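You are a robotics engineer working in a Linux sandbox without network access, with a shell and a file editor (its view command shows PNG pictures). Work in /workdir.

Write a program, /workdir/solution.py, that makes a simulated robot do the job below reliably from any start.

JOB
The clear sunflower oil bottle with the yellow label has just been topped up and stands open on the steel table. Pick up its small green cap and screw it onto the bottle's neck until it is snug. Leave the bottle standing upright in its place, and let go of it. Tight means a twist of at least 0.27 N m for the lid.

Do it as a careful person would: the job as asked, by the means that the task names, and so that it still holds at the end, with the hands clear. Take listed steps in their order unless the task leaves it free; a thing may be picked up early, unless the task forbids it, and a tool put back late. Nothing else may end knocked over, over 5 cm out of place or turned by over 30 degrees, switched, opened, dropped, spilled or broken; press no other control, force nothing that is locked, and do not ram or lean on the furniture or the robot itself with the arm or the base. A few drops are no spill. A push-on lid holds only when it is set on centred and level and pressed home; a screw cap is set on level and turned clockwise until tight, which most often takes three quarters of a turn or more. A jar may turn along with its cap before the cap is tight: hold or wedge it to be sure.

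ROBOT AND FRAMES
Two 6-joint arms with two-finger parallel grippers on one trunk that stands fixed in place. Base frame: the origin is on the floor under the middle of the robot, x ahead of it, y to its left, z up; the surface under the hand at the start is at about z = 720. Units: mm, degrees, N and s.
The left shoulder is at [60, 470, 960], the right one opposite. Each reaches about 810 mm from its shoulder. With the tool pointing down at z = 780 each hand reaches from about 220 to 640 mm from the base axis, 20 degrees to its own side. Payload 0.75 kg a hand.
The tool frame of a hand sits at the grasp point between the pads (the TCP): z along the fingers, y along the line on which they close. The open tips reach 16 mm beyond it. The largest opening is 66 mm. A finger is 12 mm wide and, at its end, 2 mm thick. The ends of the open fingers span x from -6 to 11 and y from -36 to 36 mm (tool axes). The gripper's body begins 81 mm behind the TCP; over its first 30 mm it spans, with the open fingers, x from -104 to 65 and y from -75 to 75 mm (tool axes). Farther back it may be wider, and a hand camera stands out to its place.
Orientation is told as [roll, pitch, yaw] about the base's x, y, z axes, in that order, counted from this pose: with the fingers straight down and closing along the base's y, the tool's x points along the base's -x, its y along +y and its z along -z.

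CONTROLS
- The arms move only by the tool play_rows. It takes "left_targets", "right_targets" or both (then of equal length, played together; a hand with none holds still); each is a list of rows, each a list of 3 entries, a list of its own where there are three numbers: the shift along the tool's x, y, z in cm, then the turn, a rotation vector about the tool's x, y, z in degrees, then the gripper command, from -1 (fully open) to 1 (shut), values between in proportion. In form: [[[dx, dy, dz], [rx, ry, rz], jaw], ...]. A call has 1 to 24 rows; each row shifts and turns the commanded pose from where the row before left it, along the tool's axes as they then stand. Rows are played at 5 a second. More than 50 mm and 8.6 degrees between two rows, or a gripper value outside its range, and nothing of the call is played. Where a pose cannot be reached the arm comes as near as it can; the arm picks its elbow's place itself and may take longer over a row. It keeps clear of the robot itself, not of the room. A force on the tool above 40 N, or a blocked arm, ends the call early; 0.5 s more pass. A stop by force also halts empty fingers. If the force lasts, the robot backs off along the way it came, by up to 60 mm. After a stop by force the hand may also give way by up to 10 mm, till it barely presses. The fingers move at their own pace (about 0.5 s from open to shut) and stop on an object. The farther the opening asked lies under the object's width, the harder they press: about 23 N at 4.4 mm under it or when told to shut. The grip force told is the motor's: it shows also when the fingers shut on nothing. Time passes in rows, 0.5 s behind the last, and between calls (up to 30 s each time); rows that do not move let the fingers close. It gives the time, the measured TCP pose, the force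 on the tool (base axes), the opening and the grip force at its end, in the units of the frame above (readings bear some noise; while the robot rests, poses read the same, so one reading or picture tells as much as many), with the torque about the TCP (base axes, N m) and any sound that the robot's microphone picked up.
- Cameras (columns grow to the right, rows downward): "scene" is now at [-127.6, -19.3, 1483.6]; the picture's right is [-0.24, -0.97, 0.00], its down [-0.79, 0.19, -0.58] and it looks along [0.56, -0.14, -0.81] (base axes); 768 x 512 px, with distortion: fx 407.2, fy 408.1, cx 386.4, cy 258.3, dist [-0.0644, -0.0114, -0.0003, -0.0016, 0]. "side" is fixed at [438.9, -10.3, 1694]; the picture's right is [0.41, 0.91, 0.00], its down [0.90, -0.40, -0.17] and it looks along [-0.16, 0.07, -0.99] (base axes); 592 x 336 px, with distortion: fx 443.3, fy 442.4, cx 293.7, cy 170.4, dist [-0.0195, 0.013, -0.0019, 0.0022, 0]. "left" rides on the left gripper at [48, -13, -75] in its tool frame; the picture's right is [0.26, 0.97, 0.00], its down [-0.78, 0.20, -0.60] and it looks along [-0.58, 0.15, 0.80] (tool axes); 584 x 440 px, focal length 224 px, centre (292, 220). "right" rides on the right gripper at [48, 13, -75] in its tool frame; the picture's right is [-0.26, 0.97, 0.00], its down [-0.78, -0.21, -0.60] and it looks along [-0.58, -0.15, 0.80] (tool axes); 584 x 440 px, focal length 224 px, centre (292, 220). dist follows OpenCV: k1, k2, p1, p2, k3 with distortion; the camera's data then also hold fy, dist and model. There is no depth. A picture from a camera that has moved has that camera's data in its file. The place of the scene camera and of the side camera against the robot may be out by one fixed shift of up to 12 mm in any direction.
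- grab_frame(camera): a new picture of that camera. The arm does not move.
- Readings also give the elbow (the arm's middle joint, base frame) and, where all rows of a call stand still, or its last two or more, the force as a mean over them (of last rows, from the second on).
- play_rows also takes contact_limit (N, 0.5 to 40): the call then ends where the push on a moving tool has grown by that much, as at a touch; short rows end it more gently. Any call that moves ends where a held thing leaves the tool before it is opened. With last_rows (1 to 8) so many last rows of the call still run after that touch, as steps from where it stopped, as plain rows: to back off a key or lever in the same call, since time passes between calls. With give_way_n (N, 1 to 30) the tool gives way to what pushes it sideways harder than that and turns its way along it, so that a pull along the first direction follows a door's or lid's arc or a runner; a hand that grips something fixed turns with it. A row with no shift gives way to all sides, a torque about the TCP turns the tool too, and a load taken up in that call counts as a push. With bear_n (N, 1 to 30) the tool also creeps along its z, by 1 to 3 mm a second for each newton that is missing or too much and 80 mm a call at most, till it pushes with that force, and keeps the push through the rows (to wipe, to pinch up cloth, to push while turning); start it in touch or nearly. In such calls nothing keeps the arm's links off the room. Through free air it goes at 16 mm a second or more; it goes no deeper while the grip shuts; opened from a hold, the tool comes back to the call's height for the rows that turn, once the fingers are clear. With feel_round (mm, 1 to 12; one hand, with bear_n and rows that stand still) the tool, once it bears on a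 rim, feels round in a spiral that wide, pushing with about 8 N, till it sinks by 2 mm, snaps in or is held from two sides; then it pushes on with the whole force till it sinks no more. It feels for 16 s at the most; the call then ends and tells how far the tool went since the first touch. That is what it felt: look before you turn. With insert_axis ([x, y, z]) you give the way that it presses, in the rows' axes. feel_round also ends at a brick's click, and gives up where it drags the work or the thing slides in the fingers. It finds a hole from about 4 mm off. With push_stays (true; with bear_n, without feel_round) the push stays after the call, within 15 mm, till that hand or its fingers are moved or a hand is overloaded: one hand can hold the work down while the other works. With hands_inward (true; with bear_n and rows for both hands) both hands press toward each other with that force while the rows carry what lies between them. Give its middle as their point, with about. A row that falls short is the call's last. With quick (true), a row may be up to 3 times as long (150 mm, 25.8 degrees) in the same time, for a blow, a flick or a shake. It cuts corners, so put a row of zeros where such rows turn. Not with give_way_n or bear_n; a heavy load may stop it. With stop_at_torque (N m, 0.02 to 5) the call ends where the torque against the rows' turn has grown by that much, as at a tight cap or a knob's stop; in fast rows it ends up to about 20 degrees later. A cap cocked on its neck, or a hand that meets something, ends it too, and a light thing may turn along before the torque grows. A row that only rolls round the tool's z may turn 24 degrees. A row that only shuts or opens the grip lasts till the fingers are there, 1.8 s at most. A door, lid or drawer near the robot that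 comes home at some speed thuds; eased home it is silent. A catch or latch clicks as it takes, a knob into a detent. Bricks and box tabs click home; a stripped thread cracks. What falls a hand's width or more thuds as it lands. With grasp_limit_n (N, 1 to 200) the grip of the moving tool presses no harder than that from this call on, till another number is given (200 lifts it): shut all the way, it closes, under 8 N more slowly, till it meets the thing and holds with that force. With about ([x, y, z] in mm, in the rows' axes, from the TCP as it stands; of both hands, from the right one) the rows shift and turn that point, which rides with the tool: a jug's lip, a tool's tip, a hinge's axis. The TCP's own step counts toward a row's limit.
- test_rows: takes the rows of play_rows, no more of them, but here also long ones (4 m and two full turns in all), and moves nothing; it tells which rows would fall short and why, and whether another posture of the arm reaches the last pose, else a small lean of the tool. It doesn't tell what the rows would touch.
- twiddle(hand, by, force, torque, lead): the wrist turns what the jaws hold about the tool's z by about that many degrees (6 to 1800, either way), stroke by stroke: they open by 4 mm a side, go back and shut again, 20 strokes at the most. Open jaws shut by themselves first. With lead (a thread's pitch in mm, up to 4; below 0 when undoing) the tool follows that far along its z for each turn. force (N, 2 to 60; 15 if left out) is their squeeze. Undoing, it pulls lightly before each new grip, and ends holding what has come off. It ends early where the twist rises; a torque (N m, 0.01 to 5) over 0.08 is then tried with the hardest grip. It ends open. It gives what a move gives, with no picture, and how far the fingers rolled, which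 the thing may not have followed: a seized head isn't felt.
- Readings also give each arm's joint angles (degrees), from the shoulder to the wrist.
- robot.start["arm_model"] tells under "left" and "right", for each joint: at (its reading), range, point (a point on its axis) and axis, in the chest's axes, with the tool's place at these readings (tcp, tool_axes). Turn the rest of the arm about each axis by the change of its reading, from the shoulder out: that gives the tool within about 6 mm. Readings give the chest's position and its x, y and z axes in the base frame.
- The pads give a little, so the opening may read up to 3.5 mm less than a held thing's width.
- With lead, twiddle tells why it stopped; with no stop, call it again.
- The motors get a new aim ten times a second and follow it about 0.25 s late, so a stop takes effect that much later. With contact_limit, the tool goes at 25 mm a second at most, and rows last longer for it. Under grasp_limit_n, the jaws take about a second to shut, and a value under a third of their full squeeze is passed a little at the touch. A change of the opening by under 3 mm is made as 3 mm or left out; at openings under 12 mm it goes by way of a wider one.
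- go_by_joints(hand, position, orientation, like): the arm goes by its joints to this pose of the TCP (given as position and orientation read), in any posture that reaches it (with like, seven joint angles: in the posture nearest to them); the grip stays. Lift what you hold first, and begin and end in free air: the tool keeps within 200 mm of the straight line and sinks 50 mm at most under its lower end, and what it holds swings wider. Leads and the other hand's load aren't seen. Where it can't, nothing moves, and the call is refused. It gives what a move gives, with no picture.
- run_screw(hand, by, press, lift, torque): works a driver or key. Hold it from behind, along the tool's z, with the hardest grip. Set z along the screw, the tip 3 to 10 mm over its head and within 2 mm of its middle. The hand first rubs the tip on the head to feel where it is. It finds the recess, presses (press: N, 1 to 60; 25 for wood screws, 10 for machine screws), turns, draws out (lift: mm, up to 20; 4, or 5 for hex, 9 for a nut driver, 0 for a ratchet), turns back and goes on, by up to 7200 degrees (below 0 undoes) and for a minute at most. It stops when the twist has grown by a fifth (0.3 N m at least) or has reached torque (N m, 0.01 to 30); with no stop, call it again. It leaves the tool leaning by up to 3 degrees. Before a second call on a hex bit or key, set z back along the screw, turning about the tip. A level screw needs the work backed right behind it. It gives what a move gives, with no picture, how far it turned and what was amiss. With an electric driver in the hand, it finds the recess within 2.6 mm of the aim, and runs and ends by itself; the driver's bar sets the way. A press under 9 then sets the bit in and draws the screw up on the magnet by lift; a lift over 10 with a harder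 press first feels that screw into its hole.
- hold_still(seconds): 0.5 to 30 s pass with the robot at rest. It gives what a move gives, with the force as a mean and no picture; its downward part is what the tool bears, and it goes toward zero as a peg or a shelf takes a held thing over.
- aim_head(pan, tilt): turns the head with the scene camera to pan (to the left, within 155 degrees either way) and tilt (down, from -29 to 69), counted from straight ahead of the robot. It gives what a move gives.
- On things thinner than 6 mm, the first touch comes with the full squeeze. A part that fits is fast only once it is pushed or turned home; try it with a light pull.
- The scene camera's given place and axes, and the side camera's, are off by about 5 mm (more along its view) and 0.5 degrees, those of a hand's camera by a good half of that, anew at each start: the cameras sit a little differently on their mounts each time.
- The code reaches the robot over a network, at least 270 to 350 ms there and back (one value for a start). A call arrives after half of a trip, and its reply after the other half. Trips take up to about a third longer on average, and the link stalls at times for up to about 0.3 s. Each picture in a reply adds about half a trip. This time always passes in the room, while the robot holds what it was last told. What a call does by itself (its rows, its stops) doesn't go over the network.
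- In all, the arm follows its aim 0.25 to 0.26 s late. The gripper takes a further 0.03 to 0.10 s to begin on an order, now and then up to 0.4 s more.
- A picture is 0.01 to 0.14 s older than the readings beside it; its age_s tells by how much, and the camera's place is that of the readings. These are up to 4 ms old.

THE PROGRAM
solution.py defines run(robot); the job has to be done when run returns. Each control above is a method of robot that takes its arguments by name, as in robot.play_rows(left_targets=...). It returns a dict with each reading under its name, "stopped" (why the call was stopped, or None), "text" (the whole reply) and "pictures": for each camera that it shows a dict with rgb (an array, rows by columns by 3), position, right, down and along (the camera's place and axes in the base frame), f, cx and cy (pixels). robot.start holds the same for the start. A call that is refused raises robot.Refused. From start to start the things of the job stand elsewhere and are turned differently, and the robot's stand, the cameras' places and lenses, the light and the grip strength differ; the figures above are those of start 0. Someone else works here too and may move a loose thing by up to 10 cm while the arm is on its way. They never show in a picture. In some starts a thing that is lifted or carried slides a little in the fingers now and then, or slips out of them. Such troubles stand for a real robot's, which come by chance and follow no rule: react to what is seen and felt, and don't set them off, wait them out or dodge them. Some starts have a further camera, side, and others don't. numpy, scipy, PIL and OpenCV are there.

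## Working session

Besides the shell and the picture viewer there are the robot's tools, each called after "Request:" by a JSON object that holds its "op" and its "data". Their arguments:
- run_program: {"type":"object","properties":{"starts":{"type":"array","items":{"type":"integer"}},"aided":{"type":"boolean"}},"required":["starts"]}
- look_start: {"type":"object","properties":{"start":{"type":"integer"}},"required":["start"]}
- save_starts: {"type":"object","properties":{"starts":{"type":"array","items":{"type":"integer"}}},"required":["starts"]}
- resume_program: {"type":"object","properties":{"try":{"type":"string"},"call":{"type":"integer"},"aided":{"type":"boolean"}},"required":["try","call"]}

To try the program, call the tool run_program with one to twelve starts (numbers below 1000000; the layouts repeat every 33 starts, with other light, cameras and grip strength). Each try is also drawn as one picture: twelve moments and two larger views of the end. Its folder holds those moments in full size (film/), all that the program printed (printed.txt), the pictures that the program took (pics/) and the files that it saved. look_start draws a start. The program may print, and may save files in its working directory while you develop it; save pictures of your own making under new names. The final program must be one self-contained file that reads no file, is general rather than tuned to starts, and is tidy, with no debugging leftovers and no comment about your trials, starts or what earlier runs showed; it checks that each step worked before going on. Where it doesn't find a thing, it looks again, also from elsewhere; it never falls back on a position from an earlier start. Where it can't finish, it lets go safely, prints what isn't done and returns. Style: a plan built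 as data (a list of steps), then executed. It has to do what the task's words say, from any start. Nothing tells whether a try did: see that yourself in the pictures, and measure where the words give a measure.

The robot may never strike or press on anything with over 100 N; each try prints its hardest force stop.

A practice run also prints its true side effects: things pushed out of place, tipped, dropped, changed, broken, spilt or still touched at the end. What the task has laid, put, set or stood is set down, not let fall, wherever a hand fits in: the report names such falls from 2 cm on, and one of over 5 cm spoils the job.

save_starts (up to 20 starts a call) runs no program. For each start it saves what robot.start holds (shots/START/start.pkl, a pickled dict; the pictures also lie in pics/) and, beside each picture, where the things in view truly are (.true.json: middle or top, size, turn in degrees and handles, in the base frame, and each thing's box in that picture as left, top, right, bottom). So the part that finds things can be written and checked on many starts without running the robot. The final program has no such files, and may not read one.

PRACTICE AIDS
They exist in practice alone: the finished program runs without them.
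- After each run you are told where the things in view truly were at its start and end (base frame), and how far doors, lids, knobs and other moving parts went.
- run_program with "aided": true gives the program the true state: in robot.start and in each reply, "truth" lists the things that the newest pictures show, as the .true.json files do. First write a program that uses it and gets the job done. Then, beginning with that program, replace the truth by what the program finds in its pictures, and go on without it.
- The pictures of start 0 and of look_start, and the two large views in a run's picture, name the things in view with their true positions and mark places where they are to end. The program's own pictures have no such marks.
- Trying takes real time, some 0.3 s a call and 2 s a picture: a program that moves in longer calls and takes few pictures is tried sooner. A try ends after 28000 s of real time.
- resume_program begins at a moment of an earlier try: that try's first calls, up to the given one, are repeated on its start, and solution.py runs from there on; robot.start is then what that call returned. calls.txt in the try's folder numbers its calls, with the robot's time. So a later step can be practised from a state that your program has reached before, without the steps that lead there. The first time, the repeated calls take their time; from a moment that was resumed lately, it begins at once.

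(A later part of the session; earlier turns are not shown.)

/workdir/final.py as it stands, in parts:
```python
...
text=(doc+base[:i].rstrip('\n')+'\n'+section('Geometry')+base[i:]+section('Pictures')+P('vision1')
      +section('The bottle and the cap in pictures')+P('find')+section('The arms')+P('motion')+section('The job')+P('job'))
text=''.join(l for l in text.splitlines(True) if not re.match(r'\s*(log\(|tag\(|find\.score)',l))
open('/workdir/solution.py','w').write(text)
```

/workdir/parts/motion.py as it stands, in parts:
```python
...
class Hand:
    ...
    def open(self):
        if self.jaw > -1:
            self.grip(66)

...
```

Request:
{"op": "run_program", "data": {"starts": [2012,2013,2014,2015,2016,2017,2018,2019,2020,2021,2022,2023]}}

```text
start 2012: the program ran to its end; ended at 325 s after 187 calls; force stops 0; side effects: none; picture: runs/029_start2012/film.png
truly, at the start (base frame, mm): lid middle [510.0, 130.0, 729.0], turned -90.0 degrees; sunflower oil bottle middle [409.0, -118.0, 856.0], turned -42.0 degrees
truly, at the end (base frame, mm): lid middle [400.0, -123.0, 988.0], turned -119.0 degrees; sunflower oil bottle middle [400.0, -123.0, 856.0], turned -49.0 degrees
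truly, parts that move: right table drawer slides from 0 (shut) to 380 (open) mm: 0 at the start, 0 to 0 on the way, 0 at the end; kitchen scale tare button slides from 0 (shut) to 2 (open) mm: -0 at the start, -0 to -0 on the way, -0 at the end; middle table drawer slides from 0 (shut) to 380 (open) mm: 0 at the start, 0 to 0 on the way, 0 at the end; press plate turns from 0 (shut) to 112 (open) degrees: -0 at the start, -0 to -0 on the way, -0 at the end
Done: the cap took 0.75 N m.

start 2013: the program ran to its end; ended at 226 s after 141 calls; force stops 0; side effects: none; picture: runs/029_start2013/film.png
truly, at the start (base frame, mm): lid middle [410.0, 130.0, 729.0], turned -90.0 degrees; sunflower oil bottle middle [448.0, 41.0, 856.0], turned 6.0 degrees
truly, at the end (base frame, mm): lid middle [447.0, 35.0, 987.0], turned -117.0 degrees; sunflower oil bottle middle [447.0, 35.0, 856.0], turned 17.0 degrees; kitchen scale tare button middle [564.0, -5.0, 739.0], slid to -0.0 (shut 0.0, open 2.0)
truly, parts that move: kitchen scale tare button slides from 0 (shut) to 2 (open) mm: -0 at the start, -0 to -0 on the way, -0 at the end; middle table drawer slides from 0 (shut) to 380 (open) mm: 0 at the start, 0 to 0 on the way, 0 at the end; press plate turns from 0 (shut) to 112 (open) degrees: -0 at the start, -0 to -0 on the way, -0 at the end
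Done: the cap took 0.70 N m.

start 2014: the program ran to its end; ended at 290 s after 164 calls; force stops 0; side effects: none; picture: runs/029_start2014/film.png
truly, at the start (base frame, mm): lid middle [460.0, 30.0, 729.0], turned -90.0 degrees; sunflower oil bottle middle [329.0, -39.0, 856.0], turned 124.0 degrees
truly, at the end (base frame, mm): lid middle [336.0, -34.0, 988.0], turned -122.0 degrees; sunflower oil bottle middle [336.0, -34.0, 856.0], turned 111.0 degrees
truly, parts that move: kitchen scale tare button slides from 0 (shut) to 2 (open) mm: -0 at the start, -0 to -0 on the way, -0 at the end; right table drawer slides from 0 (shut) to 380 (open) mm: 0 at the start, 0 to 0 on the way, 0 at the end; middle table drawer slides from 0 (shut) to 380 (open) mm: 0 at the start, 0 to 0 on the way, 0 at the end; press plate turns from 0 (shut) to 112 (open) degrees: -0 at the start, -0 to -0 on the way, -0 at the end
Done: the cap took 0.57 N m.

start 2015: the program ran to its end; ended at 270 s after 150 calls; force stops 0; side effects: none; picture: runs/029_start2015/film.png
truly, at the start (base frame, mm): lid middle [460.0, 130.0, 729.0], turned -90.0 degrees; sunflower oil bottle middle [363.0, 49.0, 856.0], turned -157.0 degrees
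truly, at the end (base frame, mm): lid middle [368.0, 52.0, 988.0], turned -112.0 degrees; sunflower oil bottle middle [368.0, 52.0, 856.0], turned -158.0 degrees
truly, parts that move: middle table drawer slides from 0 (shut) to 380 (open) mm: 0 at the start, 0 to 0 on the way, 0 at the end; press plate turns from 0 (shut) to 112 (open) degrees: -0 at the start, -0 to -0 on the way, -0 at the end; kitchen scale tare button slides from 0 (shut) to 2 (open) mm: -0 at the start, -0 to -0 on the way, -0 at the end
Done: the cap took 0.59 N m.

start 2016: the program ran to its end; ended at 255 s after 164 calls; force stops 0; side effects: none; picture: runs/029_start2016/film.png
truly, at the start (base frame, mm): lid middle [510.0, 30.0, 729.0], turned -90.0 degrees; sunflower oil bottle middle [528.0, -194.0, 856.0], turned -146.0 degrees
truly, at the end (base frame, mm): lid middle [532.0, -194.0, 987.0], turned -133.0 degrees; sunflower oil bottle middle [532.0, -194.0, 856.0], turned -154.0 degrees
truly, parts that move: kitchen scale tare button slides from 0 (shut) to 2 (open) mm: -0 at the start, -0 to -0 on the way, -0 at the end; right table drawer slides from 0 (shut) to 380 (open) mm: 0 at the start, 0 to 0 on the way, 0 at the end; middle table drawer slides from 0 (shut) to 380 (open) mm: 0 at the start, 0 to 0 on the way, 0 at the end; press plate turns from 0 (shut) to 112 (open) degrees: -0 at the start, -0 to -0 on the way, -0 at the end
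Done: the cap took 0.67 N m.

start 2017: the program ran to its end; ended at 217 s after 119 calls; force stops 0; side effects: none; picture: runs/029_start2017/film.png
truly, at the start (base frame, mm): lid middle [410.0, 80.0, 729.0], turned -90.0 degrees; sunflower oil bottle middle [312.0, -49.0, 856.0], turned 172.0 degrees
truly, at the end (base frame, mm): lid middle [309.0, -47.0, 988.0], turned -96.0 degrees; sunflower oil bottle middle [309.0, -47.0, 856.0], turned 174.0 degrees
truly, parts that move: kitchen scale tare button slides from 0 (shut) to 2 (open) mm: -0 at the start, -0 to -0 on the way, -0 at the end; right table drawer slides from 0 (shut) to 380 (open) mm: 0 at the start, 0 to 0 on the way, 0 at the end; middle table drawer slides from 0 (shut) to 380 (open) mm: 0 at the start, 0 to 0 on the way, 0 at the end; press plate turns from 0 (shut) to 112 (open) degrees: -0 at the start, -0 to -0 on the way, -0 at the end
Done: the cap took 0.61 N m.

start 2018: the program ran to its end; ended at 376 s after 197 calls; force stops 0; side effects: none; picture: runs/029_start2018/film.png
truly, at the start (base frame, mm): lid middle [410.0, 80.0, 729.0], turned -90.0 degrees; sunflower oil bottle middle [342.0, -138.0, 856.0], turned 104.0 degrees
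truly, at the end (base frame, mm): lid middle [348.0, -142.0, 987.0], turned -109.0 degrees; sunflower oil bottle middle [348.0, -142.0, 856.0], turned 102.0 degrees
truly, parts that move: kitchen scale tare button slides from 0 (shut) to 2 (open) mm: -0 at the start, -0 to -0 on the way, -0 at the end; right table drawer slides from 0 (shut) to 380 (open) mm: 0 at the start, 0 to 0 on the way, 0 at the end; middle table drawer slides from 0 (shut) to 380 (open) mm: 0 at the start, 0 to 0 on the way, 0 at the end; press plate turns from 0 (shut) to 112 (open) degrees: -0 at the start, -0 to -0 on the way, -0 at the end
Done: the cap took 0.63 N m.

start 2019: the program ran to its end; ended at 219 s after 126 calls; force stops 0; side effects: none; picture: runs/029_start2019/film.png
truly, at the start (base frame, mm): lid middle [410.0, 130.0, 729.0], turned -90.0 degrees; sunflower oil bottle middle [346.0, -137.0, 856.0], turned 155.0 degrees
truly, at the end (base frame, mm): lid middle [353.0, -135.0, 988.0], turned -96.0 degrees; sunflower oil bottle middle [353.0, -135.0, 856.0], turned 164.0 degrees
truly, parts that move: right table drawer slides from 0 (shut) to 380 (open) mm: 0 at the start, 0 to 0 on the way, 0 at the end; kitchen scale tare button slides from 0 (shut) to 2 (open) mm: -0 at the start, -0 to -0 on the way, -0 at the end; middle table drawer slides from 0 (shut) to 380 (open) mm: 0 at the start, 0 to 0 on the way, 0 at the end; press plate turns from 0 (shut) to 112 (open) degrees: -0 at the start, -0 to -0 on the way, -0 at the end
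Done: the cap took 0.64 N m.

start 2020: the program ran to its end; ended at 249 s after 141 calls; force stops 0; side effects: none; picture: runs/029_start2020/film.png
truly, at the start (base frame, mm): lid middle [460.0, 130.0, 729.0], turned -90.0 degrees; sunflower oil bottle middle [277.0, 14.0, 856.0], turned -23.0 degrees
truly, at the end (base frame, mm): lid middle [279.0, 19.0, 988.0], turned -111.0 degrees; sunflower oil bottle middle [279.0, 19.0, 856.0], turned -29.0 degrees
truly, parts that move: right table drawer slides from 0 (shut) to 380 (open) mm: 0 at the start, 0 to 0 on the way, 0 at the end; kitchen scale tare button slides from 0 (shut) to 2 (open) mm: -0 at the start, -0 to -0 on the way, -0 at the end; middle table drawer slides from 0 (shut) to 380 (open) mm: 0 at the start, 0 to 0 on the way, 0 at the end; press plate turns from 0 (shut) to 112 (open) degrees: -0 at the start, -0 to -0 on the way, -0 at the end
Done: the cap took 0.66 N m.

start 2021: the program ran to its end; ended at 329 s after 181 calls; force stops 0; side effects: none; picture: runs/029_start2021/film.png
truly, at the start (base frame, mm): lid middle [460.0, 80.0, 729.0], turned -90.0 degrees; sunflower oil bottle middle [288.0, -114.0, 856.0], turned 90.0 degrees
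truly, at the end (base frame, mm): lid middle [292.0, -113.0, 988.0], turned -106.0 degrees; sunflower oil bottle middle [292.0, -113.0, 856.0], turned 82.0 degrees
truly, parts that move: right table drawer slides from 0 (shut) to 380 (open) mm: 0 at the start, 0 to 0 on the way, 0 at the end; kitchen scale tare button slides from 0 (shut) to 2 (open) mm: -0 at the start, -0 to -0 on the way, -0 at the end; middle table drawer slides from 0 (shut) to 380 (open) mm: 0 at the start, 0 to 0 on the way, 0 at the end; press plate turns from 0 (shut) to 112 (open) degrees: -0 at the start, -0 to -0 on the way, -0 at the end
Done: the cap took 0.80 N m.

start 2022: the program ran to its end; ended at 267 s after 155 calls; force stops 0; side effects: none; picture: runs/029_start2022/film.png
truly, at the start (base frame, mm): lid middle [510.0, 130.0, 729.0], turned -90.0 degrees; sunflower oil bottle middle [418.0, -115.0, 856.0], turned 70.0 degrees
truly, at the end (base frame, mm): lid middle [427.0, -115.0, 988.0], turned -115.0 degrees; sunflower oil bottle middle [427.0, -115.0, 856.0], turned 70.0 degrees
truly, parts that move: right table drawer slides from 0 (shut) to 380 (open) mm: 0 at the start, 0 to 0 on the way, 0 at the end; kitchen scale tare button slides from 0 (shut) to 2 (open) mm: -0 at the start, -0 to -0 on the way, -0 at the end; middle table drawer slides from 0 (shut) to 380 (open) mm: 0 at the start, 0 to 0 on the way, 0 at the end; press plate turns from 0 (shut) to 112 (open) degrees: -0 at the start, -0 to -0 on the way, -0 at the end
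Done: the cap took 0.72 N m.

start 2023: the program ran to its end; ended at 228 s after 135 calls; force stops 0; side effects: none; picture: runs/029_start2023/film.png
truly, at the start (base frame, mm): lid middle [460.0, 80.0, 729.0], turned -90.0 degrees; sunflower oil bottle middle [432.0, -140.0, 856.0], turned 132.0 degrees
truly, at the end (base frame, mm): lid middle [431.0, -141.0, 988.0], turned -128.0 degrees; sunflower oil bottle middle [431.0, -141.0, 856.0], turned 125.0 degrees
truly, parts that move: kitchen scale tare button slides from 0 (shut) to 2 (open) mm: -0 at the start, -0 to -0 on the way, -0 at the end; right table drawer slides from 0 (shut) to 380 (open) mm: 0 at the start, 0 to 0 on the way, 0 at the end; middle table drawer slides from 0 (shut) to 380 (open) mm: 0 at the start, 0 to 0 on the way, 0 at the end; press plate turns from 0 (shut) to 112 (open) degrees: -0 at the start, -0 to -0 on the way, -0 at the end
Done: the cap took 0.61 N m.
```

Request:
{"op": "run_program", "data": {"starts": [2024,2025,2026,2027,2028,2029,2030,2031,2032,3017,3003,4121]}}

```text
start 2024: the program ran to its end; ended at 278 s after 165 calls; force stops 0; side effects: none; picture: runs/030_start2024/film.png
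truly, at the start (base frame, mm): lid middle [460.0, 130.0, 729.0], turned -90.0 degrees; sunflower oil bottle middle [409.0, -62.0, 856.0], turned 12.0 degrees
truly, at the end (base frame, mm): lid middle [418.0, -56.0, 988.0], turned -129.0 degrees; sunflower oil bottle middle [418.0, -56.0, 856.0], turned 15.0 degrees
truly, parts that move: kitchen scale tare button slides from 0 (shut) to 2 (open) mm: -0 at the start, -0 to -0 on the way, -0 at the end; right table drawer slides from 0 (shut) to 380 (open) mm: 0 at the start, 0 to 0 on the way, 0 at the end; middle table drawer slides from 0 (shut) to 380 (open) mm: 0 at the start, 0 to 0 on the way, 0 at the end; press plate turns from 0 (shut) to 112 (open) degrees: -0 at the start, -0 to -0 on the way, -0 at the end
Done: the cap took 0.60 N m.

start 2025: the program ran to its end; ended at 275 s after 158 calls; force stops 0; side effects: none; picture: runs/030_start2025/film.png
truly, at the start (base frame, mm): lid middle [510.0, 80.0, 729.0], turned -90.0 degrees; sunflower oil bottle middle [363.0, -123.0, 856.0], turned -155.0 degrees
truly, at the end (base frame, mm): lid middle [370.0, -121.0, 987.0], turned -121.0 degrees; sunflower oil bottle middle [370.0, -121.0, 856.0], turned -164.0 degrees
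truly, parts that move: right table drawer slides from 0 (shut) to 380 (open) mm: 0 at the start, 0 to 0 on the way, 0 at the end; kitchen scale tare button slides from 0 (shut) to 2 (open) mm: -0 at the start, -0 to -0 on the way, -0 at the end; middle table drawer slides from 0 (shut) to 380 (open) mm: 0 at the start, 0 to 0 on the way, 0 at the end; press plate turns from 0 (shut) to 112 (open) degrees: -0 at the start, -0 to -0 on the way, -0 at the end
Done: the cap took 0.60 N m.

start 2026: the program ran to its end; ended at 210 s after 129 calls; force stops 0; side effects: none; picture: runs/030_start2026/film.png
truly, at the start (base frame, mm): lid middle [460.0, 30.0, 729.0], turned -90.0 degrees; sunflower oil bottle middle [305.0, -178.0, 856.0], turned 167.0 degrees; raw arepa middle [614.0, 495.0, 731.0]
truly, at the end (base frame, mm): lid middle [312.0, -176.0, 987.0], turned -119.0 degrees; sunflower oil bottle middle [312.0, -176.0, 856.0], turned 164.0 degrees
truly, parts that move: right table drawer slides from 0 (shut) to 380 (open) mm: 0 at the start, 0 to 0 on the way, 0 at the end; kitchen scale tare button slides from 0 (shut) to 2 (open) mm: -0 at the start, -0 to -0 on the way, -0 at the end; middle table drawer slides from 0 (shut) to 380 (open) mm: 0 at the start, 0 to 0 on the way, 0 at the end; press plate turns from 0 (shut) to 112 (open) degrees: -0 at the start, -0 to -0 on the way, -0 at the end
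Done: the cap took 0.65 N m.

start 2027: the program ran to its end; ended at 326 s after 196 calls; force stops 2, the hardest at 40 N; side effects: none; picture: runs/030_start2027/film.png
truly, at the start (base frame, mm): lid middle [510.0, 130.0, 729.0], turned -90.0 degrees; sunflower oil bottle middle [532.0, 21.0, 856.0], turned -69.0 degrees
truly, at the end (base frame, mm): lid middle [532.0, 15.0, 987.0], turned -119.0 degrees; sunflower oil bottle middle [532.0, 15.0, 856.0], turned -79.0 degrees; kitchen scale tare button middle [664.0, -5.0, 739.0], slid to -0.0 (shut 0.0, open 2.0)
truly, parts that move: kitchen scale tare button slides from 0 (shut) to 2 (open) mm: -0 at the start, -0 to -0 on the way, -0 at the end; right table drawer slides from 0 (shut) to 380 (open) mm: 0 at the start, 0 to 0 on the way, 0 at the end; middle table drawer slides from 0 (shut) to 380 (open) mm: 0 at the start, 0 to 0 on the way, 0 at the end; press plate turns from 0 (shut) to 112 (open) degrees: -0 at the start, -0 to -0 on the way, -0 at the end
make room to reach the cap: stopped in row 5 (right hand): the force on the tool passed its limit at 40 N (the readings are from after the stop); the commanded pose is now the measured one
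make room to reach the cap: stopped in row 5 (right hand): the force on the tool passed its limit at 40 N (the readings are from after the stop); the commanded pose is now the measured one
Done: the cap took 0.67 N m.

start 2028: the program ran to its end; ended at 243 s after 149 calls; force stops 0; side effects: none; picture: runs/030_start2028/film.png
truly, at the start (base frame, mm): lid middle [460.0, 80.0, 729.0], turned -90.0 degrees; sunflower oil bottle middle [498.0, -129.0, 856.0], turned -43.0 degrees
truly, at the end (base frame, mm): lid middle [500.0, -132.0, 988.0], turned -129.0 degrees; sunflower oil bottle middle [500.0, -132.0, 856.0], turned -54.0 degrees; kitchen scale tare button middle [614.0, -55.0, 739.0], slid to -0.0 (shut 0.0, open 2.0)
truly, parts that move: kitchen scale tare button slides from 0 (shut) to 2 (open) mm: -0 at the start, -0 to -0 on the way, -0 at the end; right table drawer slides from 0 (shut) to 380 (open) mm: 0 at the start, 0 to 0 on the way, 0 at the end; middle table drawer slides from 0 (shut) to 380 (open) mm: 0 at the start, 0 to 0 on the way, 0 at the end; press plate turns from 0 (shut) to 112 (open) degrees: -0 at the start, -0 to -0 on the way, -0 at the end
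Done: the cap took 0.57 N m.

start 2029: the program ran to its end; ended at 259 s after 149 calls; force stops 0; side effects: none; picture: runs/030_start2029/film.png
truly, at the start (base frame, mm): lid middle [460.0, 80.0, 729.0], turned -90.0 degrees; sunflower oil bottle middle [368.0, -82.0, 856.0], turned -109.0 degrees
truly, at the end (base frame, mm): lid middle [372.0, -77.0, 988.0], turned -121.0 degrees; sunflower oil bottle middle [372.0, -77.0, 856.0], turned -105.0 degrees
truly, parts that move: kitchen scale tare button slides from 0 (shut) to 2 (open) mm: -0 at the start, -0 to -0 on the way, -0 at the end; right table drawer slides from 0 (shut) to 380 (open) mm: 0 at the start, 0 to 0 on the way, 0 at the end; middle table drawer slides from 0 (shut) to 380 (open) mm: 0 at the start, 0 to 0 on the way, 0 at the end; press plate turns from 0 (shut) to 112 (open) degrees: -0 at the start, -0 to -0 on the way, -0 at the end
Done: the cap took 0.61 N m.

start 2030: the program ran to its end; ended at 274 s after 164 calls; force stops 0; side effects: none; picture: runs/030_start2030/film.png
truly, at the start (base frame, mm): lid middle [510.0, 30.0, 729.0], turned -90.0 degrees; sunflower oil bottle middle [397.0, -222.0, 856.0], turned -106.0 degrees
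truly, at the end (base frame, mm): lid middle [404.0, -222.0, 988.0], turned -122.0 degrees; sunflower oil bottle middle [404.0, -222.0, 856.0], turned -120.0 degrees
truly, parts that move: right table drawer slides from 0 (shut) to 380 (open) mm: 0 at the start, 0 to 0 on the way, 0 at the end; kitchen scale tare button slides from 0 (shut) to 2 (open) mm: -0 at the start, -0 to -0 on the way, -0 at the end; middle table drawer slides from 0 (shut) to 380 (open) mm: 0 at the start, 0 to 0 on the way, 0 at the end; press plate turns from 0 (shut) to 112 (open) degrees: -0 at the start, -0 to -0 on the way, -0 at the end
Done: the cap took 0.55 N m.

start 2031: the program ran to its end; ended at 302 s after 164 calls; force stops 0; side effects: none; picture: runs/030_start2031/film.png
truly, at the start (base frame, mm): lid middle [460.0, 130.0, 729.0], turned -90.0 degrees; sunflower oil bottle middle [401.0, 5.0, 856.0], turned -21.0 degrees
truly, at the end (base frame, mm): lid middle [404.0, 13.0, 987.0], turned -120.0 degrees; sunflower oil bottle middle [404.0, 13.0, 856.0], turned -18.0 degrees
truly, parts that move: kitchen scale tare button slides from 0 (shut) to 2 (open) mm: -0 at the start, -0 to -0 on the way, -0 at the end; right table drawer slides from 0 (shut) to 380 (open) mm: 0 at the start, 0 to 0 on the way, 0 at the end; middle table drawer slides from 0 (shut) to 380 (open) mm: 0 at the start, 0 to 0 on the way, 0 at the end; press plate turns from 0 (shut) to 112 (open) degrees: -0 at the start, -0 to -0 on the way, -0 at the end
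Done: the cap took 0.63 N m.

start 2032: the program ran to its end; ended at 277 s after 163 calls; force stops 0; side effects: none; picture: runs/030_start2032/film.png
truly, at the start (base frame, mm): lid middle [410.0, 80.0, 729.0], turned -90.0 degrees; sunflower oil bottle middle [368.0, -30.0, 856.0], turned -21.0 degrees
truly, at the end (base frame, mm): lid middle [371.0, -27.0, 987.0], turned -102.0 degrees; sunflower oil bottle middle [371.0, -27.0, 856.0], turned -10.0 degrees
truly, parts that move: kitchen scale tare button slides from 0 (shut) to 2 (open) mm: -0 at the start, -0 to -0 on the way, -0 at the end; middle table drawer slides from 0 (shut) to 380 (open) mm: 0 at the start, 0 to 0 on the way, 0 at the end; press plate turns from 0 (shut) to 112 (open) degrees: -0 at the start, -0 to -0 on the way, -0 at the end
Done: the cap took 0.62 N m.

start 3017: the program ran to its end; ended at 323 s after 190 calls; force stops 1, the hardest at 40 N; side effects: none; picture: runs/030_start3017/film.png
truly, at the start (base frame, mm): lid middle [510.0, 130.0, 729.0], turned -90.0 degrees; sunflower oil bottle middle [532.0, 21.0, 856.0], turned -69.0 degrees
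truly, at the end (base frame, mm): lid middle [526.0, 11.0, 988.0], turned -113.0 degrees; sunflower oil bottle middle [526.0, 11.0, 856.0], turned -79.0 degrees; kitchen scale tare button middle [664.0, -5.0, 739.0], slid to -0.0 (shut 0.0, open 2.0)
truly, parts that move: kitchen scale tare button slides from 0 (shut) to 2 (open) mm: -0 at the start, -0 to -0 on the way, -0 at the end; right table drawer slides from 0 (shut) to 380 (open) mm: 0 at the start, 0 to 0 on the way, 0 at the end; middle table drawer slides from 0 (shut) to 380 (open) mm: 0 at the start, 0 to 0 on the way, 0 at the end; press plate turns from 0 (shut) to 112 (open) degrees: -0 at the start, -0 to -0 on the way, -0 at the end
make room to reach the cap: stopped in row 3 (right hand): the force on the tool passed its limit at 40 N (the readings are from after the stop); the commanded pose is now the measured one
make room to reach the cap: stopped in row 5 (right hand): the held thing left the tool; the commanded pose is now the measured one
Done: the cap took 0.61 N m.

start 3003: the program ran to its end; ended at 310 s after 194 calls; force stops 0; side effects: none; picture: runs/030_start3003/film.png
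truly, at the start (base frame, mm): lid middle [410.0, 130.0, 729.0], turned -90.0 degrees; sunflower oil bottle middle [448.0, 41.0, 856.0], turned 6.0 degrees
truly, at the end (base frame, mm): lid middle [443.0, 36.0, 987.0], turned -108.0 degrees; sunflower oil bottle middle [443.0, 36.0, 856.0], turned 18.0 degrees; kitchen scale tare button middle [564.0, -5.0, 739.0], slid to -0.0 (shut 0.0, open 2.0)
truly, parts that move: kitchen scale tare button slides from 0 (shut) to 2 (open) mm: -0 at the start, -0 to -0 on the way, -0 at the end; middle table drawer slides from 0 (shut) to 380 (open) mm: 0 at the start, 0 to 0 on the way, 0 at the end; press plate turns from 0 (shut) to 112 (open) degrees: -0 at the start, -0 to -0 on the way, -0 at the end
stand the bottle between the hands: stopped in row 1 (right hand): the held thing left the tool; the commanded pose is now the measured one
Done: the cap took 0.71 N m.

start 4121: the program ran to its end; ended at 200 s after 116 calls; force stops 0; side effects: none; picture: runs/030_start4121/film.png
truly, at the start (base frame, mm): lid middle [460.0, 80.0, 729.0], turned -90.0 degrees; sunflower oil bottle middle [296.0, -108.0, 856.0], turned 159.0 degrees
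truly, at the end (base frame, mm): lid middle [300.0, -104.0, 987.0], turned -111.0 degrees; sunflower oil bottle middle [300.0, -104.0, 856.0], turned 160.0 degrees
truly, parts that move: right table drawer slides from 0 (shut) to 380 (open) mm: 0 at the start, 0 to 0 on the way, 0 at the end; kitchen scale tare button slides from 0 (shut) to 2 (open) mm: -0 at the start, -0 to -0 on the way, -0 at the end; middle table drawer slides from 0 (shut) to 380 (open) mm: 0 at the start, 0 to 0 on the way, 0 at the end; press plate turns from 0 (shut) to 112 (open) degrees: -0 at the start, -0 to -0 on the way, -0 at the end
Done: the cap took 0.62 N m.
```

View /workdir/runs/029_start2018/film.png

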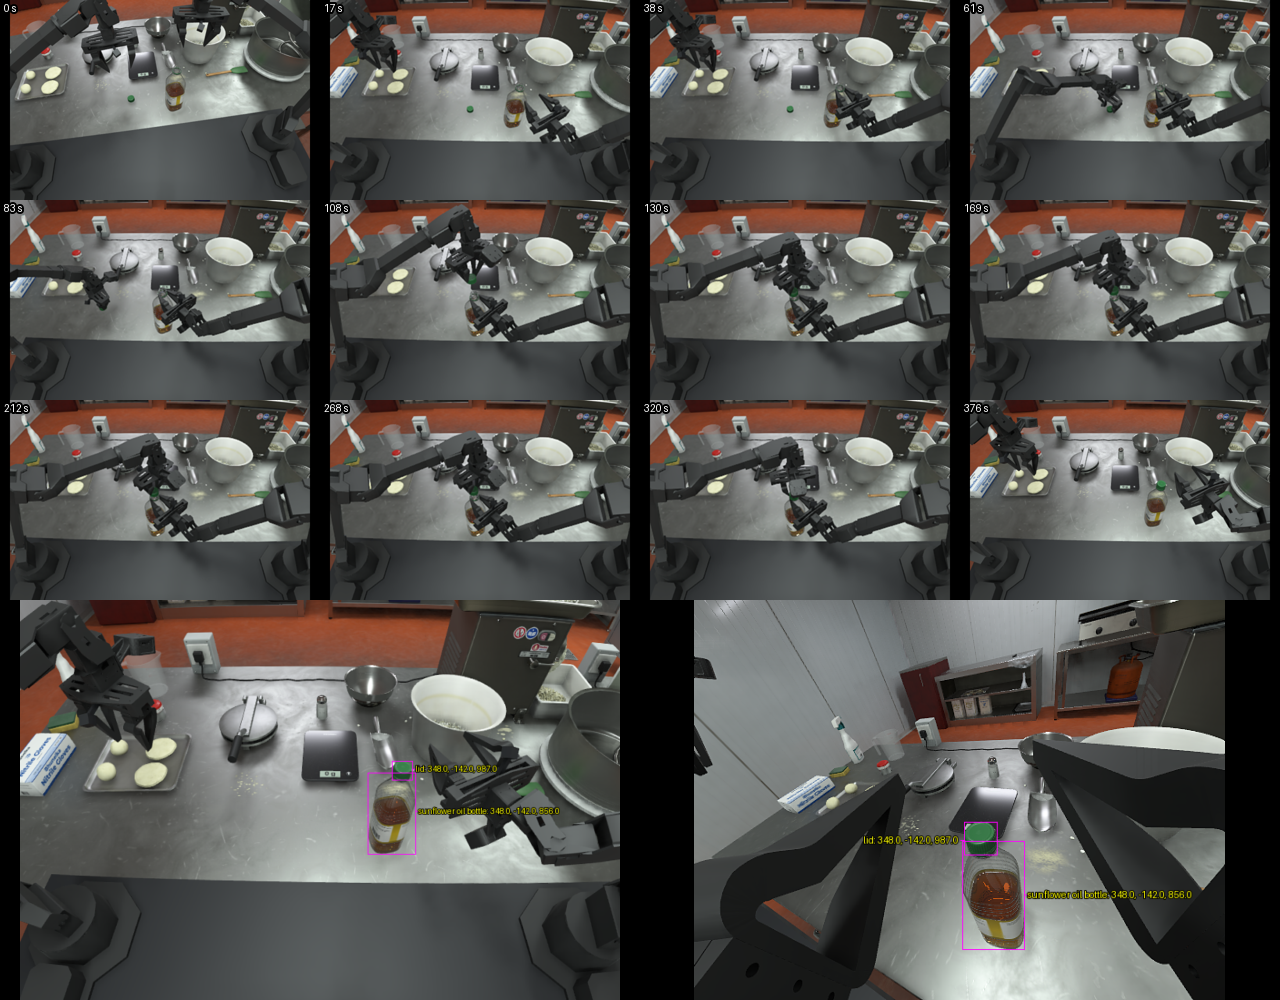

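View /workdir/runs/030_start3017/film.png

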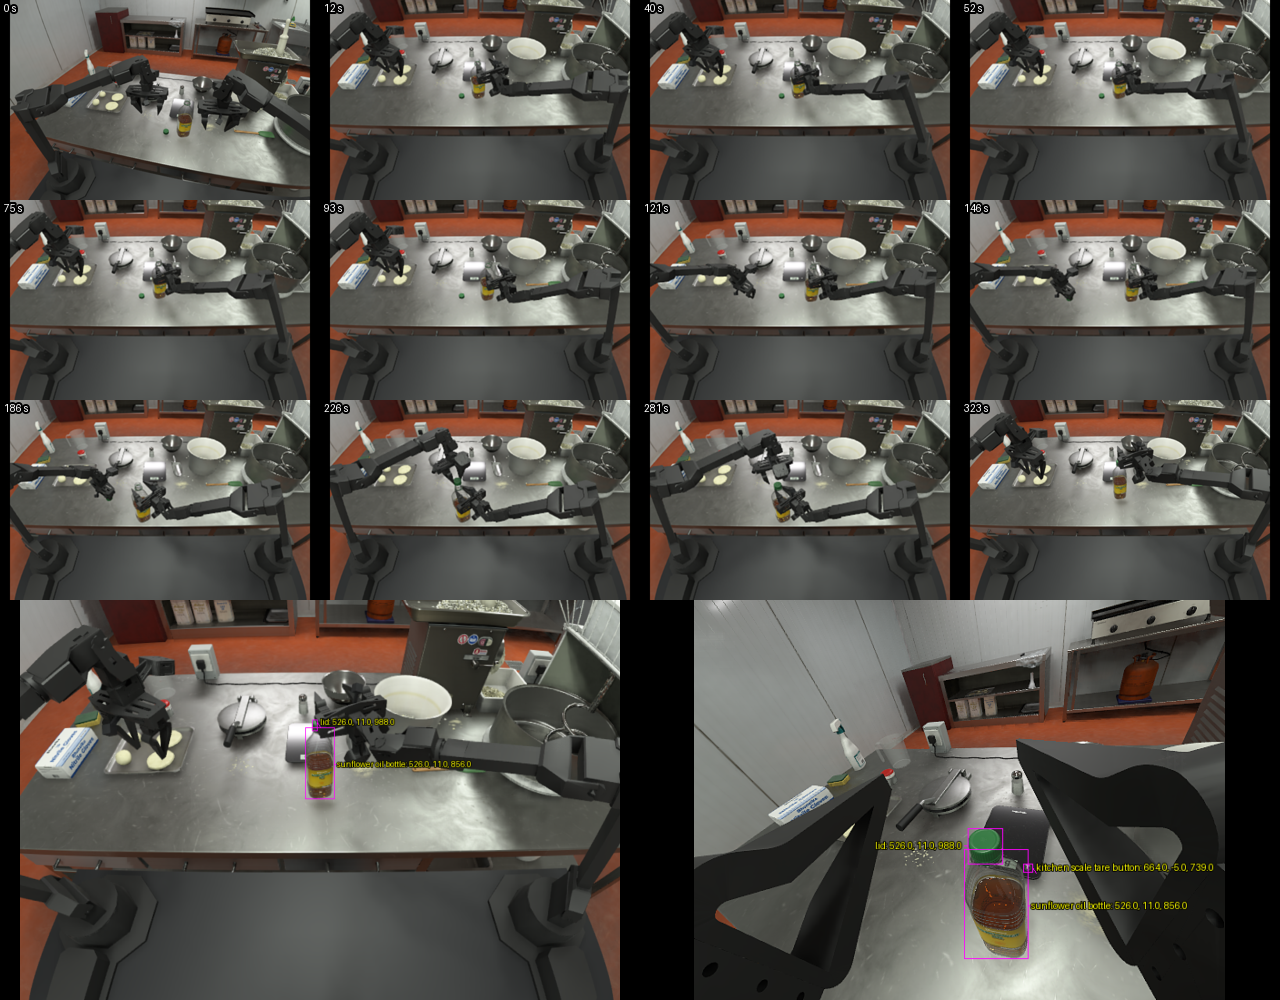

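View /workdir/runs/030_start3003/film.png

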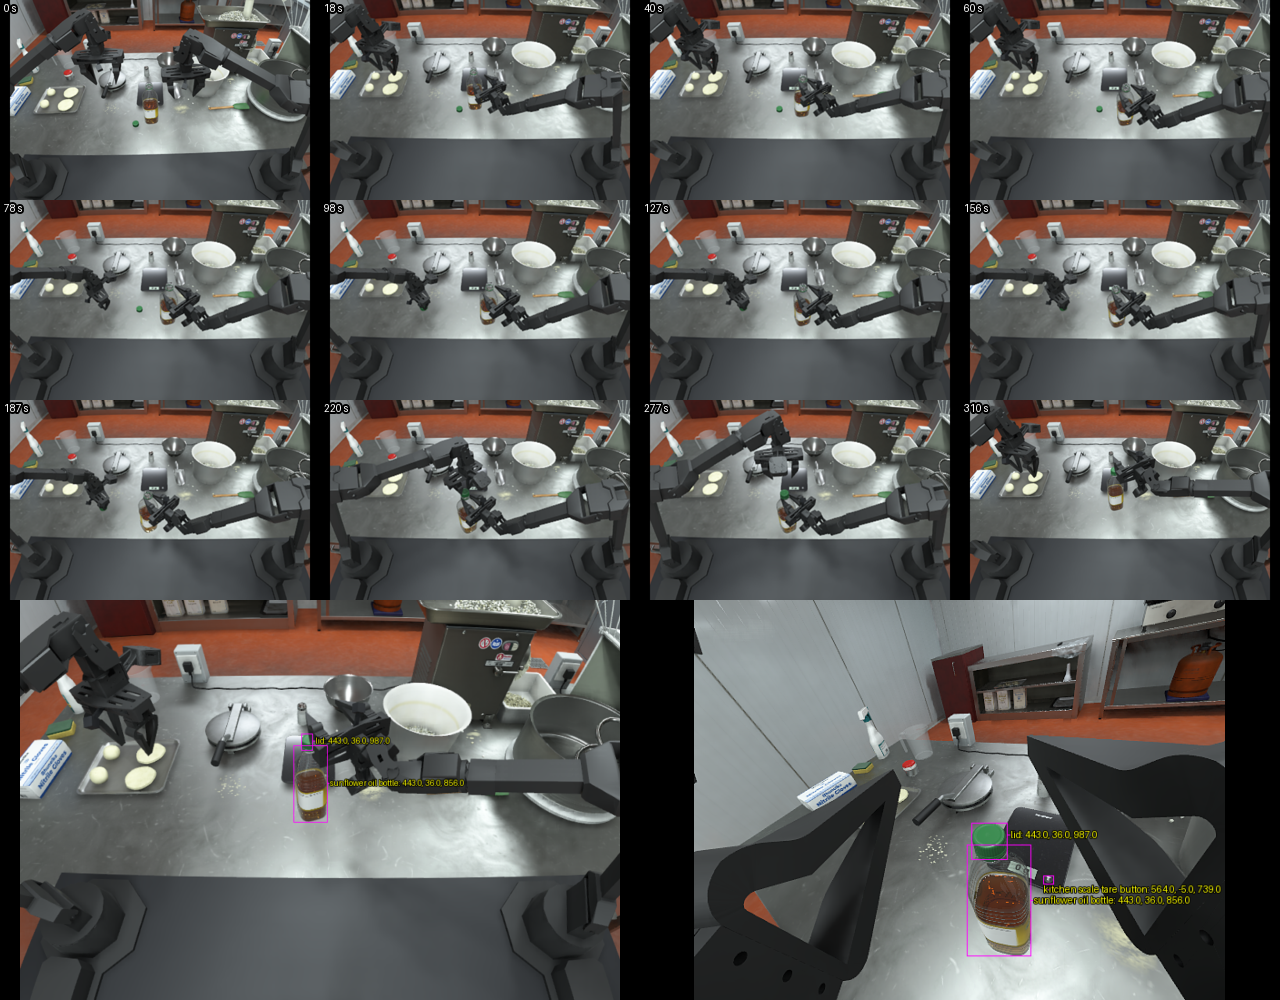

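```bash
cd /workdir && for d in runs/030_start3017 runs/030_start3003 runs/030_start2027; do echo == $d; cat $d/printed.txt; ls $d/pics | grep png | head -50 | tr '\n' ' '; echo; grep -v "play_rows$\|grab_frame$" $d/calls.txt; done; cmp solution.py runs/030_start4121/solution.py && cmp solution.py runs/028_start2000/solution.py && echo same; grep -n "open(\|pickle\|imwrite\|truth\|np.load\|import " solution.py
```

```text
== runs/030_start3017
make room to reach the cap: stopped in row 3 (right hand): the force on the tool passed its limit at 40 N (the readings are from after the stop); the commanded pose is now the measured one
make room to reach the cap: stopped in row 5 (right hand): the held thing left the tool; the commanded pose is now the measured one
Done: the cap took 0.61 N m.
000_left.png 000_right.png 000_scene.png 000_side.png 005_scene.png 007_right.png 010_right.png 012_right.png 016_right.png 019_right.png 021_right.png 024_right.png 029_scene.png 032_right.png 035_right.png 037_right.png 039_right.png 047_right.png 051_right.png 055_right.png 057_right.png 060_right.png 062_right.png 064_right.png 071_right.png 075_right.png 078_right.png 081_right.png 084_right.png 086_right.png 091_right.png 096_left.png 101_left.png 104_left.png 108_right.png 112_right.png 116_right.png 118_right.png 120_right.png 123_right.png 125_right.png 127_right.png 129_right.png 132_right.png 136_right.png 137_right.png 141_right.png 147_right.png 153_right.png 155_right.png 
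3 5.2 s aim_head
5 9.8 s go_by_joints
22 40.0 s aim_head
== runs/030_start3003
stand the bottle between the hands: stopped in row 1 (right hand): the held thing left the tool; the commanded pose is now the measured one
Done: the cap took 0.71 N m.
000_left.png 000_right.png 000_scene.png 000_side.png 004_scene.png 006_right.png 009_right.png 011_right.png 014_right.png 016_right.png 021_scene.png 024_right.png 026_right.png 029_right.png 031_right.png 034_right.png 036_right.png 038_right.png 043_right.png 044_right.png 049_right.png 052_right.png 055_right.png 060_right.png 065_left.png 069_left.png 072_left.png 077_right.png 081_right.png 084_right.png 087_right.png 092_right.png 093_right.png 097_right.png 100_right.png 102_right.png 105_right.png 106_right.png 110_right.png 114_right.png 116_right.png 120_right.png 122_right.png 124_right.png 129_right.png 130_right.png 134_right.png 137_right.png 139_right.png 141_right.png 
3 5.0 s aim_head
5 9.6 s go_by_joints
17 27.9 s aim_head
== runs/030_start2027
make room to reach the cap: stopped in row 5 (right hand): the force on the tool passed its limit at 40 N (the readings are from after the stop); the commanded pose is now the measured one
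make room to reach the cap: stopped in row 5 (right hand): the force on the tool passed its limit at 40 N (the readings are from after the stop); the commanded pose is now the measured one
Done: the cap took 0.67 N m.
000_left.png 000_right.png 000_scene.png 000_side.png 005_scene.png 007_right.png 010_right.png 012_right.png 016_right.png 019_right.png 024_scene.png 027_right.png 029_right.png 032_right.png 034_right.png 042_right.png 046_right.png 050_right.png 052_right.png 055_right.png 057_right.png 065_right.png 069_right.png 072_right.png 075_right.png 077_right.png 079_right.png 082_right.png 087_right.png 092_left.png 096_left.png 100_left.png 105_right.png 109_right.png 112_right.png 114_right.png 117_right.png 119_right.png 121_right.png 123_right.png 126_right.png 131_right.png 132_right.png 133_right.png 134_right.png 138_right.png 144_right.png 149_right.png 155_right.png 157_right.png 
3 5.5 s aim_head
5 10.1 s go_by_joints
18 32.0 s aim_head
same
6:import warnings
8:import cv2
9:import numpy as np
10:from scipy.ndimage import gaussian_filter, map_coordinates
11:from scipy.optimize import least_squares
12:from scipy.spatial.transform import Rotation
540:    def open(self):
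711:        hand.open()
787:        self.left.open()
918:            hand.open()
```

```bash
cd /workdir && python - <<'E'
from PIL import Image, ImageDraw
rows=[("runs/030_start3017",["035","037","039","047","062","064","071","075"]),("runs/030_start3003",["084","087","092","093","102","105","106","110"])]
W,H=350,264
im=Image.new("RGB",(W*4,H*4))
k=0
for d,ns in rows:
    for n in ns:
        p=Image.open(f"{d}/pics/{n}_right.png").convert("RGB").resize((W,H))
        ImageDraw.Draw(p).text((4,4),d[-4:]+" "+n,fill=(255,255,0))
        im.paste(p,((k%4)*W,(k//4)*H)); k+=1
im.save("slips_final.png")
E
python - <<'E'
import numpy as np
# start and end places of the bottle as reported for the 36 unaided tries
d=[(9,9,-8),(-1,1,1),(2,8,-7),(7,4,-3),(-3,6,0),(1,1,-10),(10,9,-4),(5,-1,4),(10,7,0),(1,0,10),(7,3,-10),(7,6,0),
(-9,-5,-7),(-1,-6,11),(7,5,-13),(5,3,-1),(4,0,-8),(-3,2,2),(6,-4,-2),(7,2,9),(2,5,-6),(4,1,-8),(9,0,0),(-1,-1,-7),
(9,6,3),(7,2,-9),(7,2,-3),(0,-6,-10),(2,-3,-11),(4,5,4),(7,0,-14),(3,8,3),(3,3,11),(-6,-10,-10),(-5,-5,12),(4,4,1)]
d=np.array(d);print(len(d),np.hypot(d[:,0],d[:,1]).max(),np.abs(d[:,2]).max())
E
cat runs/0{28,29,30}_*/printed.txt | grep Done | sort | sed -n '1p;$p'
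```

```text
36 13.45362404707371 14
Done: the cap took 0.54 N m.
Done: the cap took 0.80 N m.
```

View /workdir/slips_final.png

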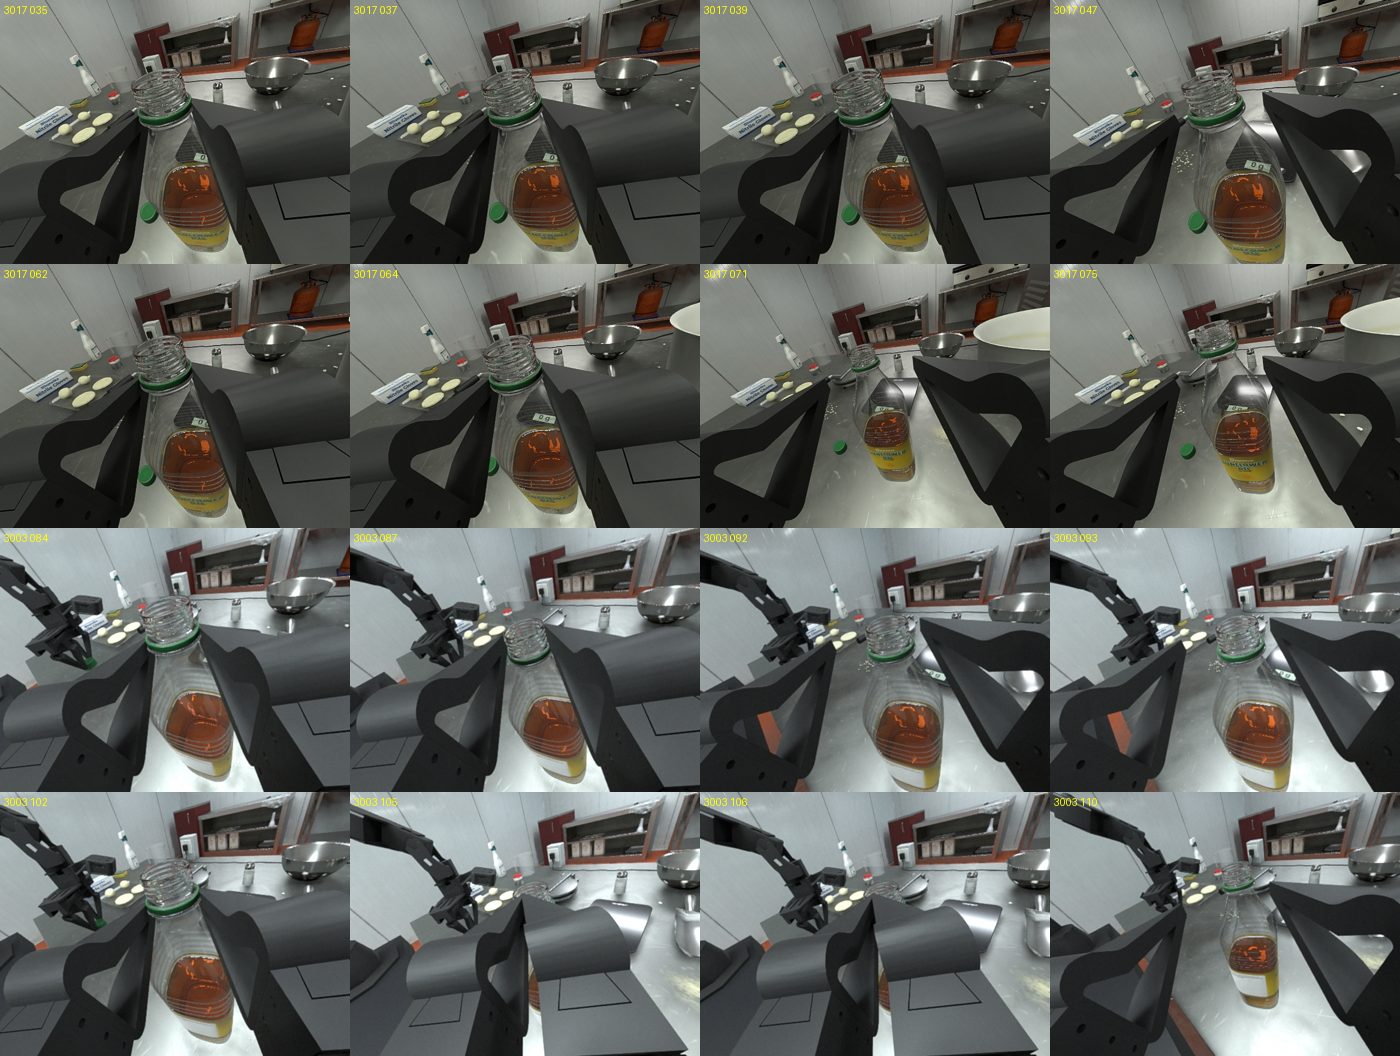

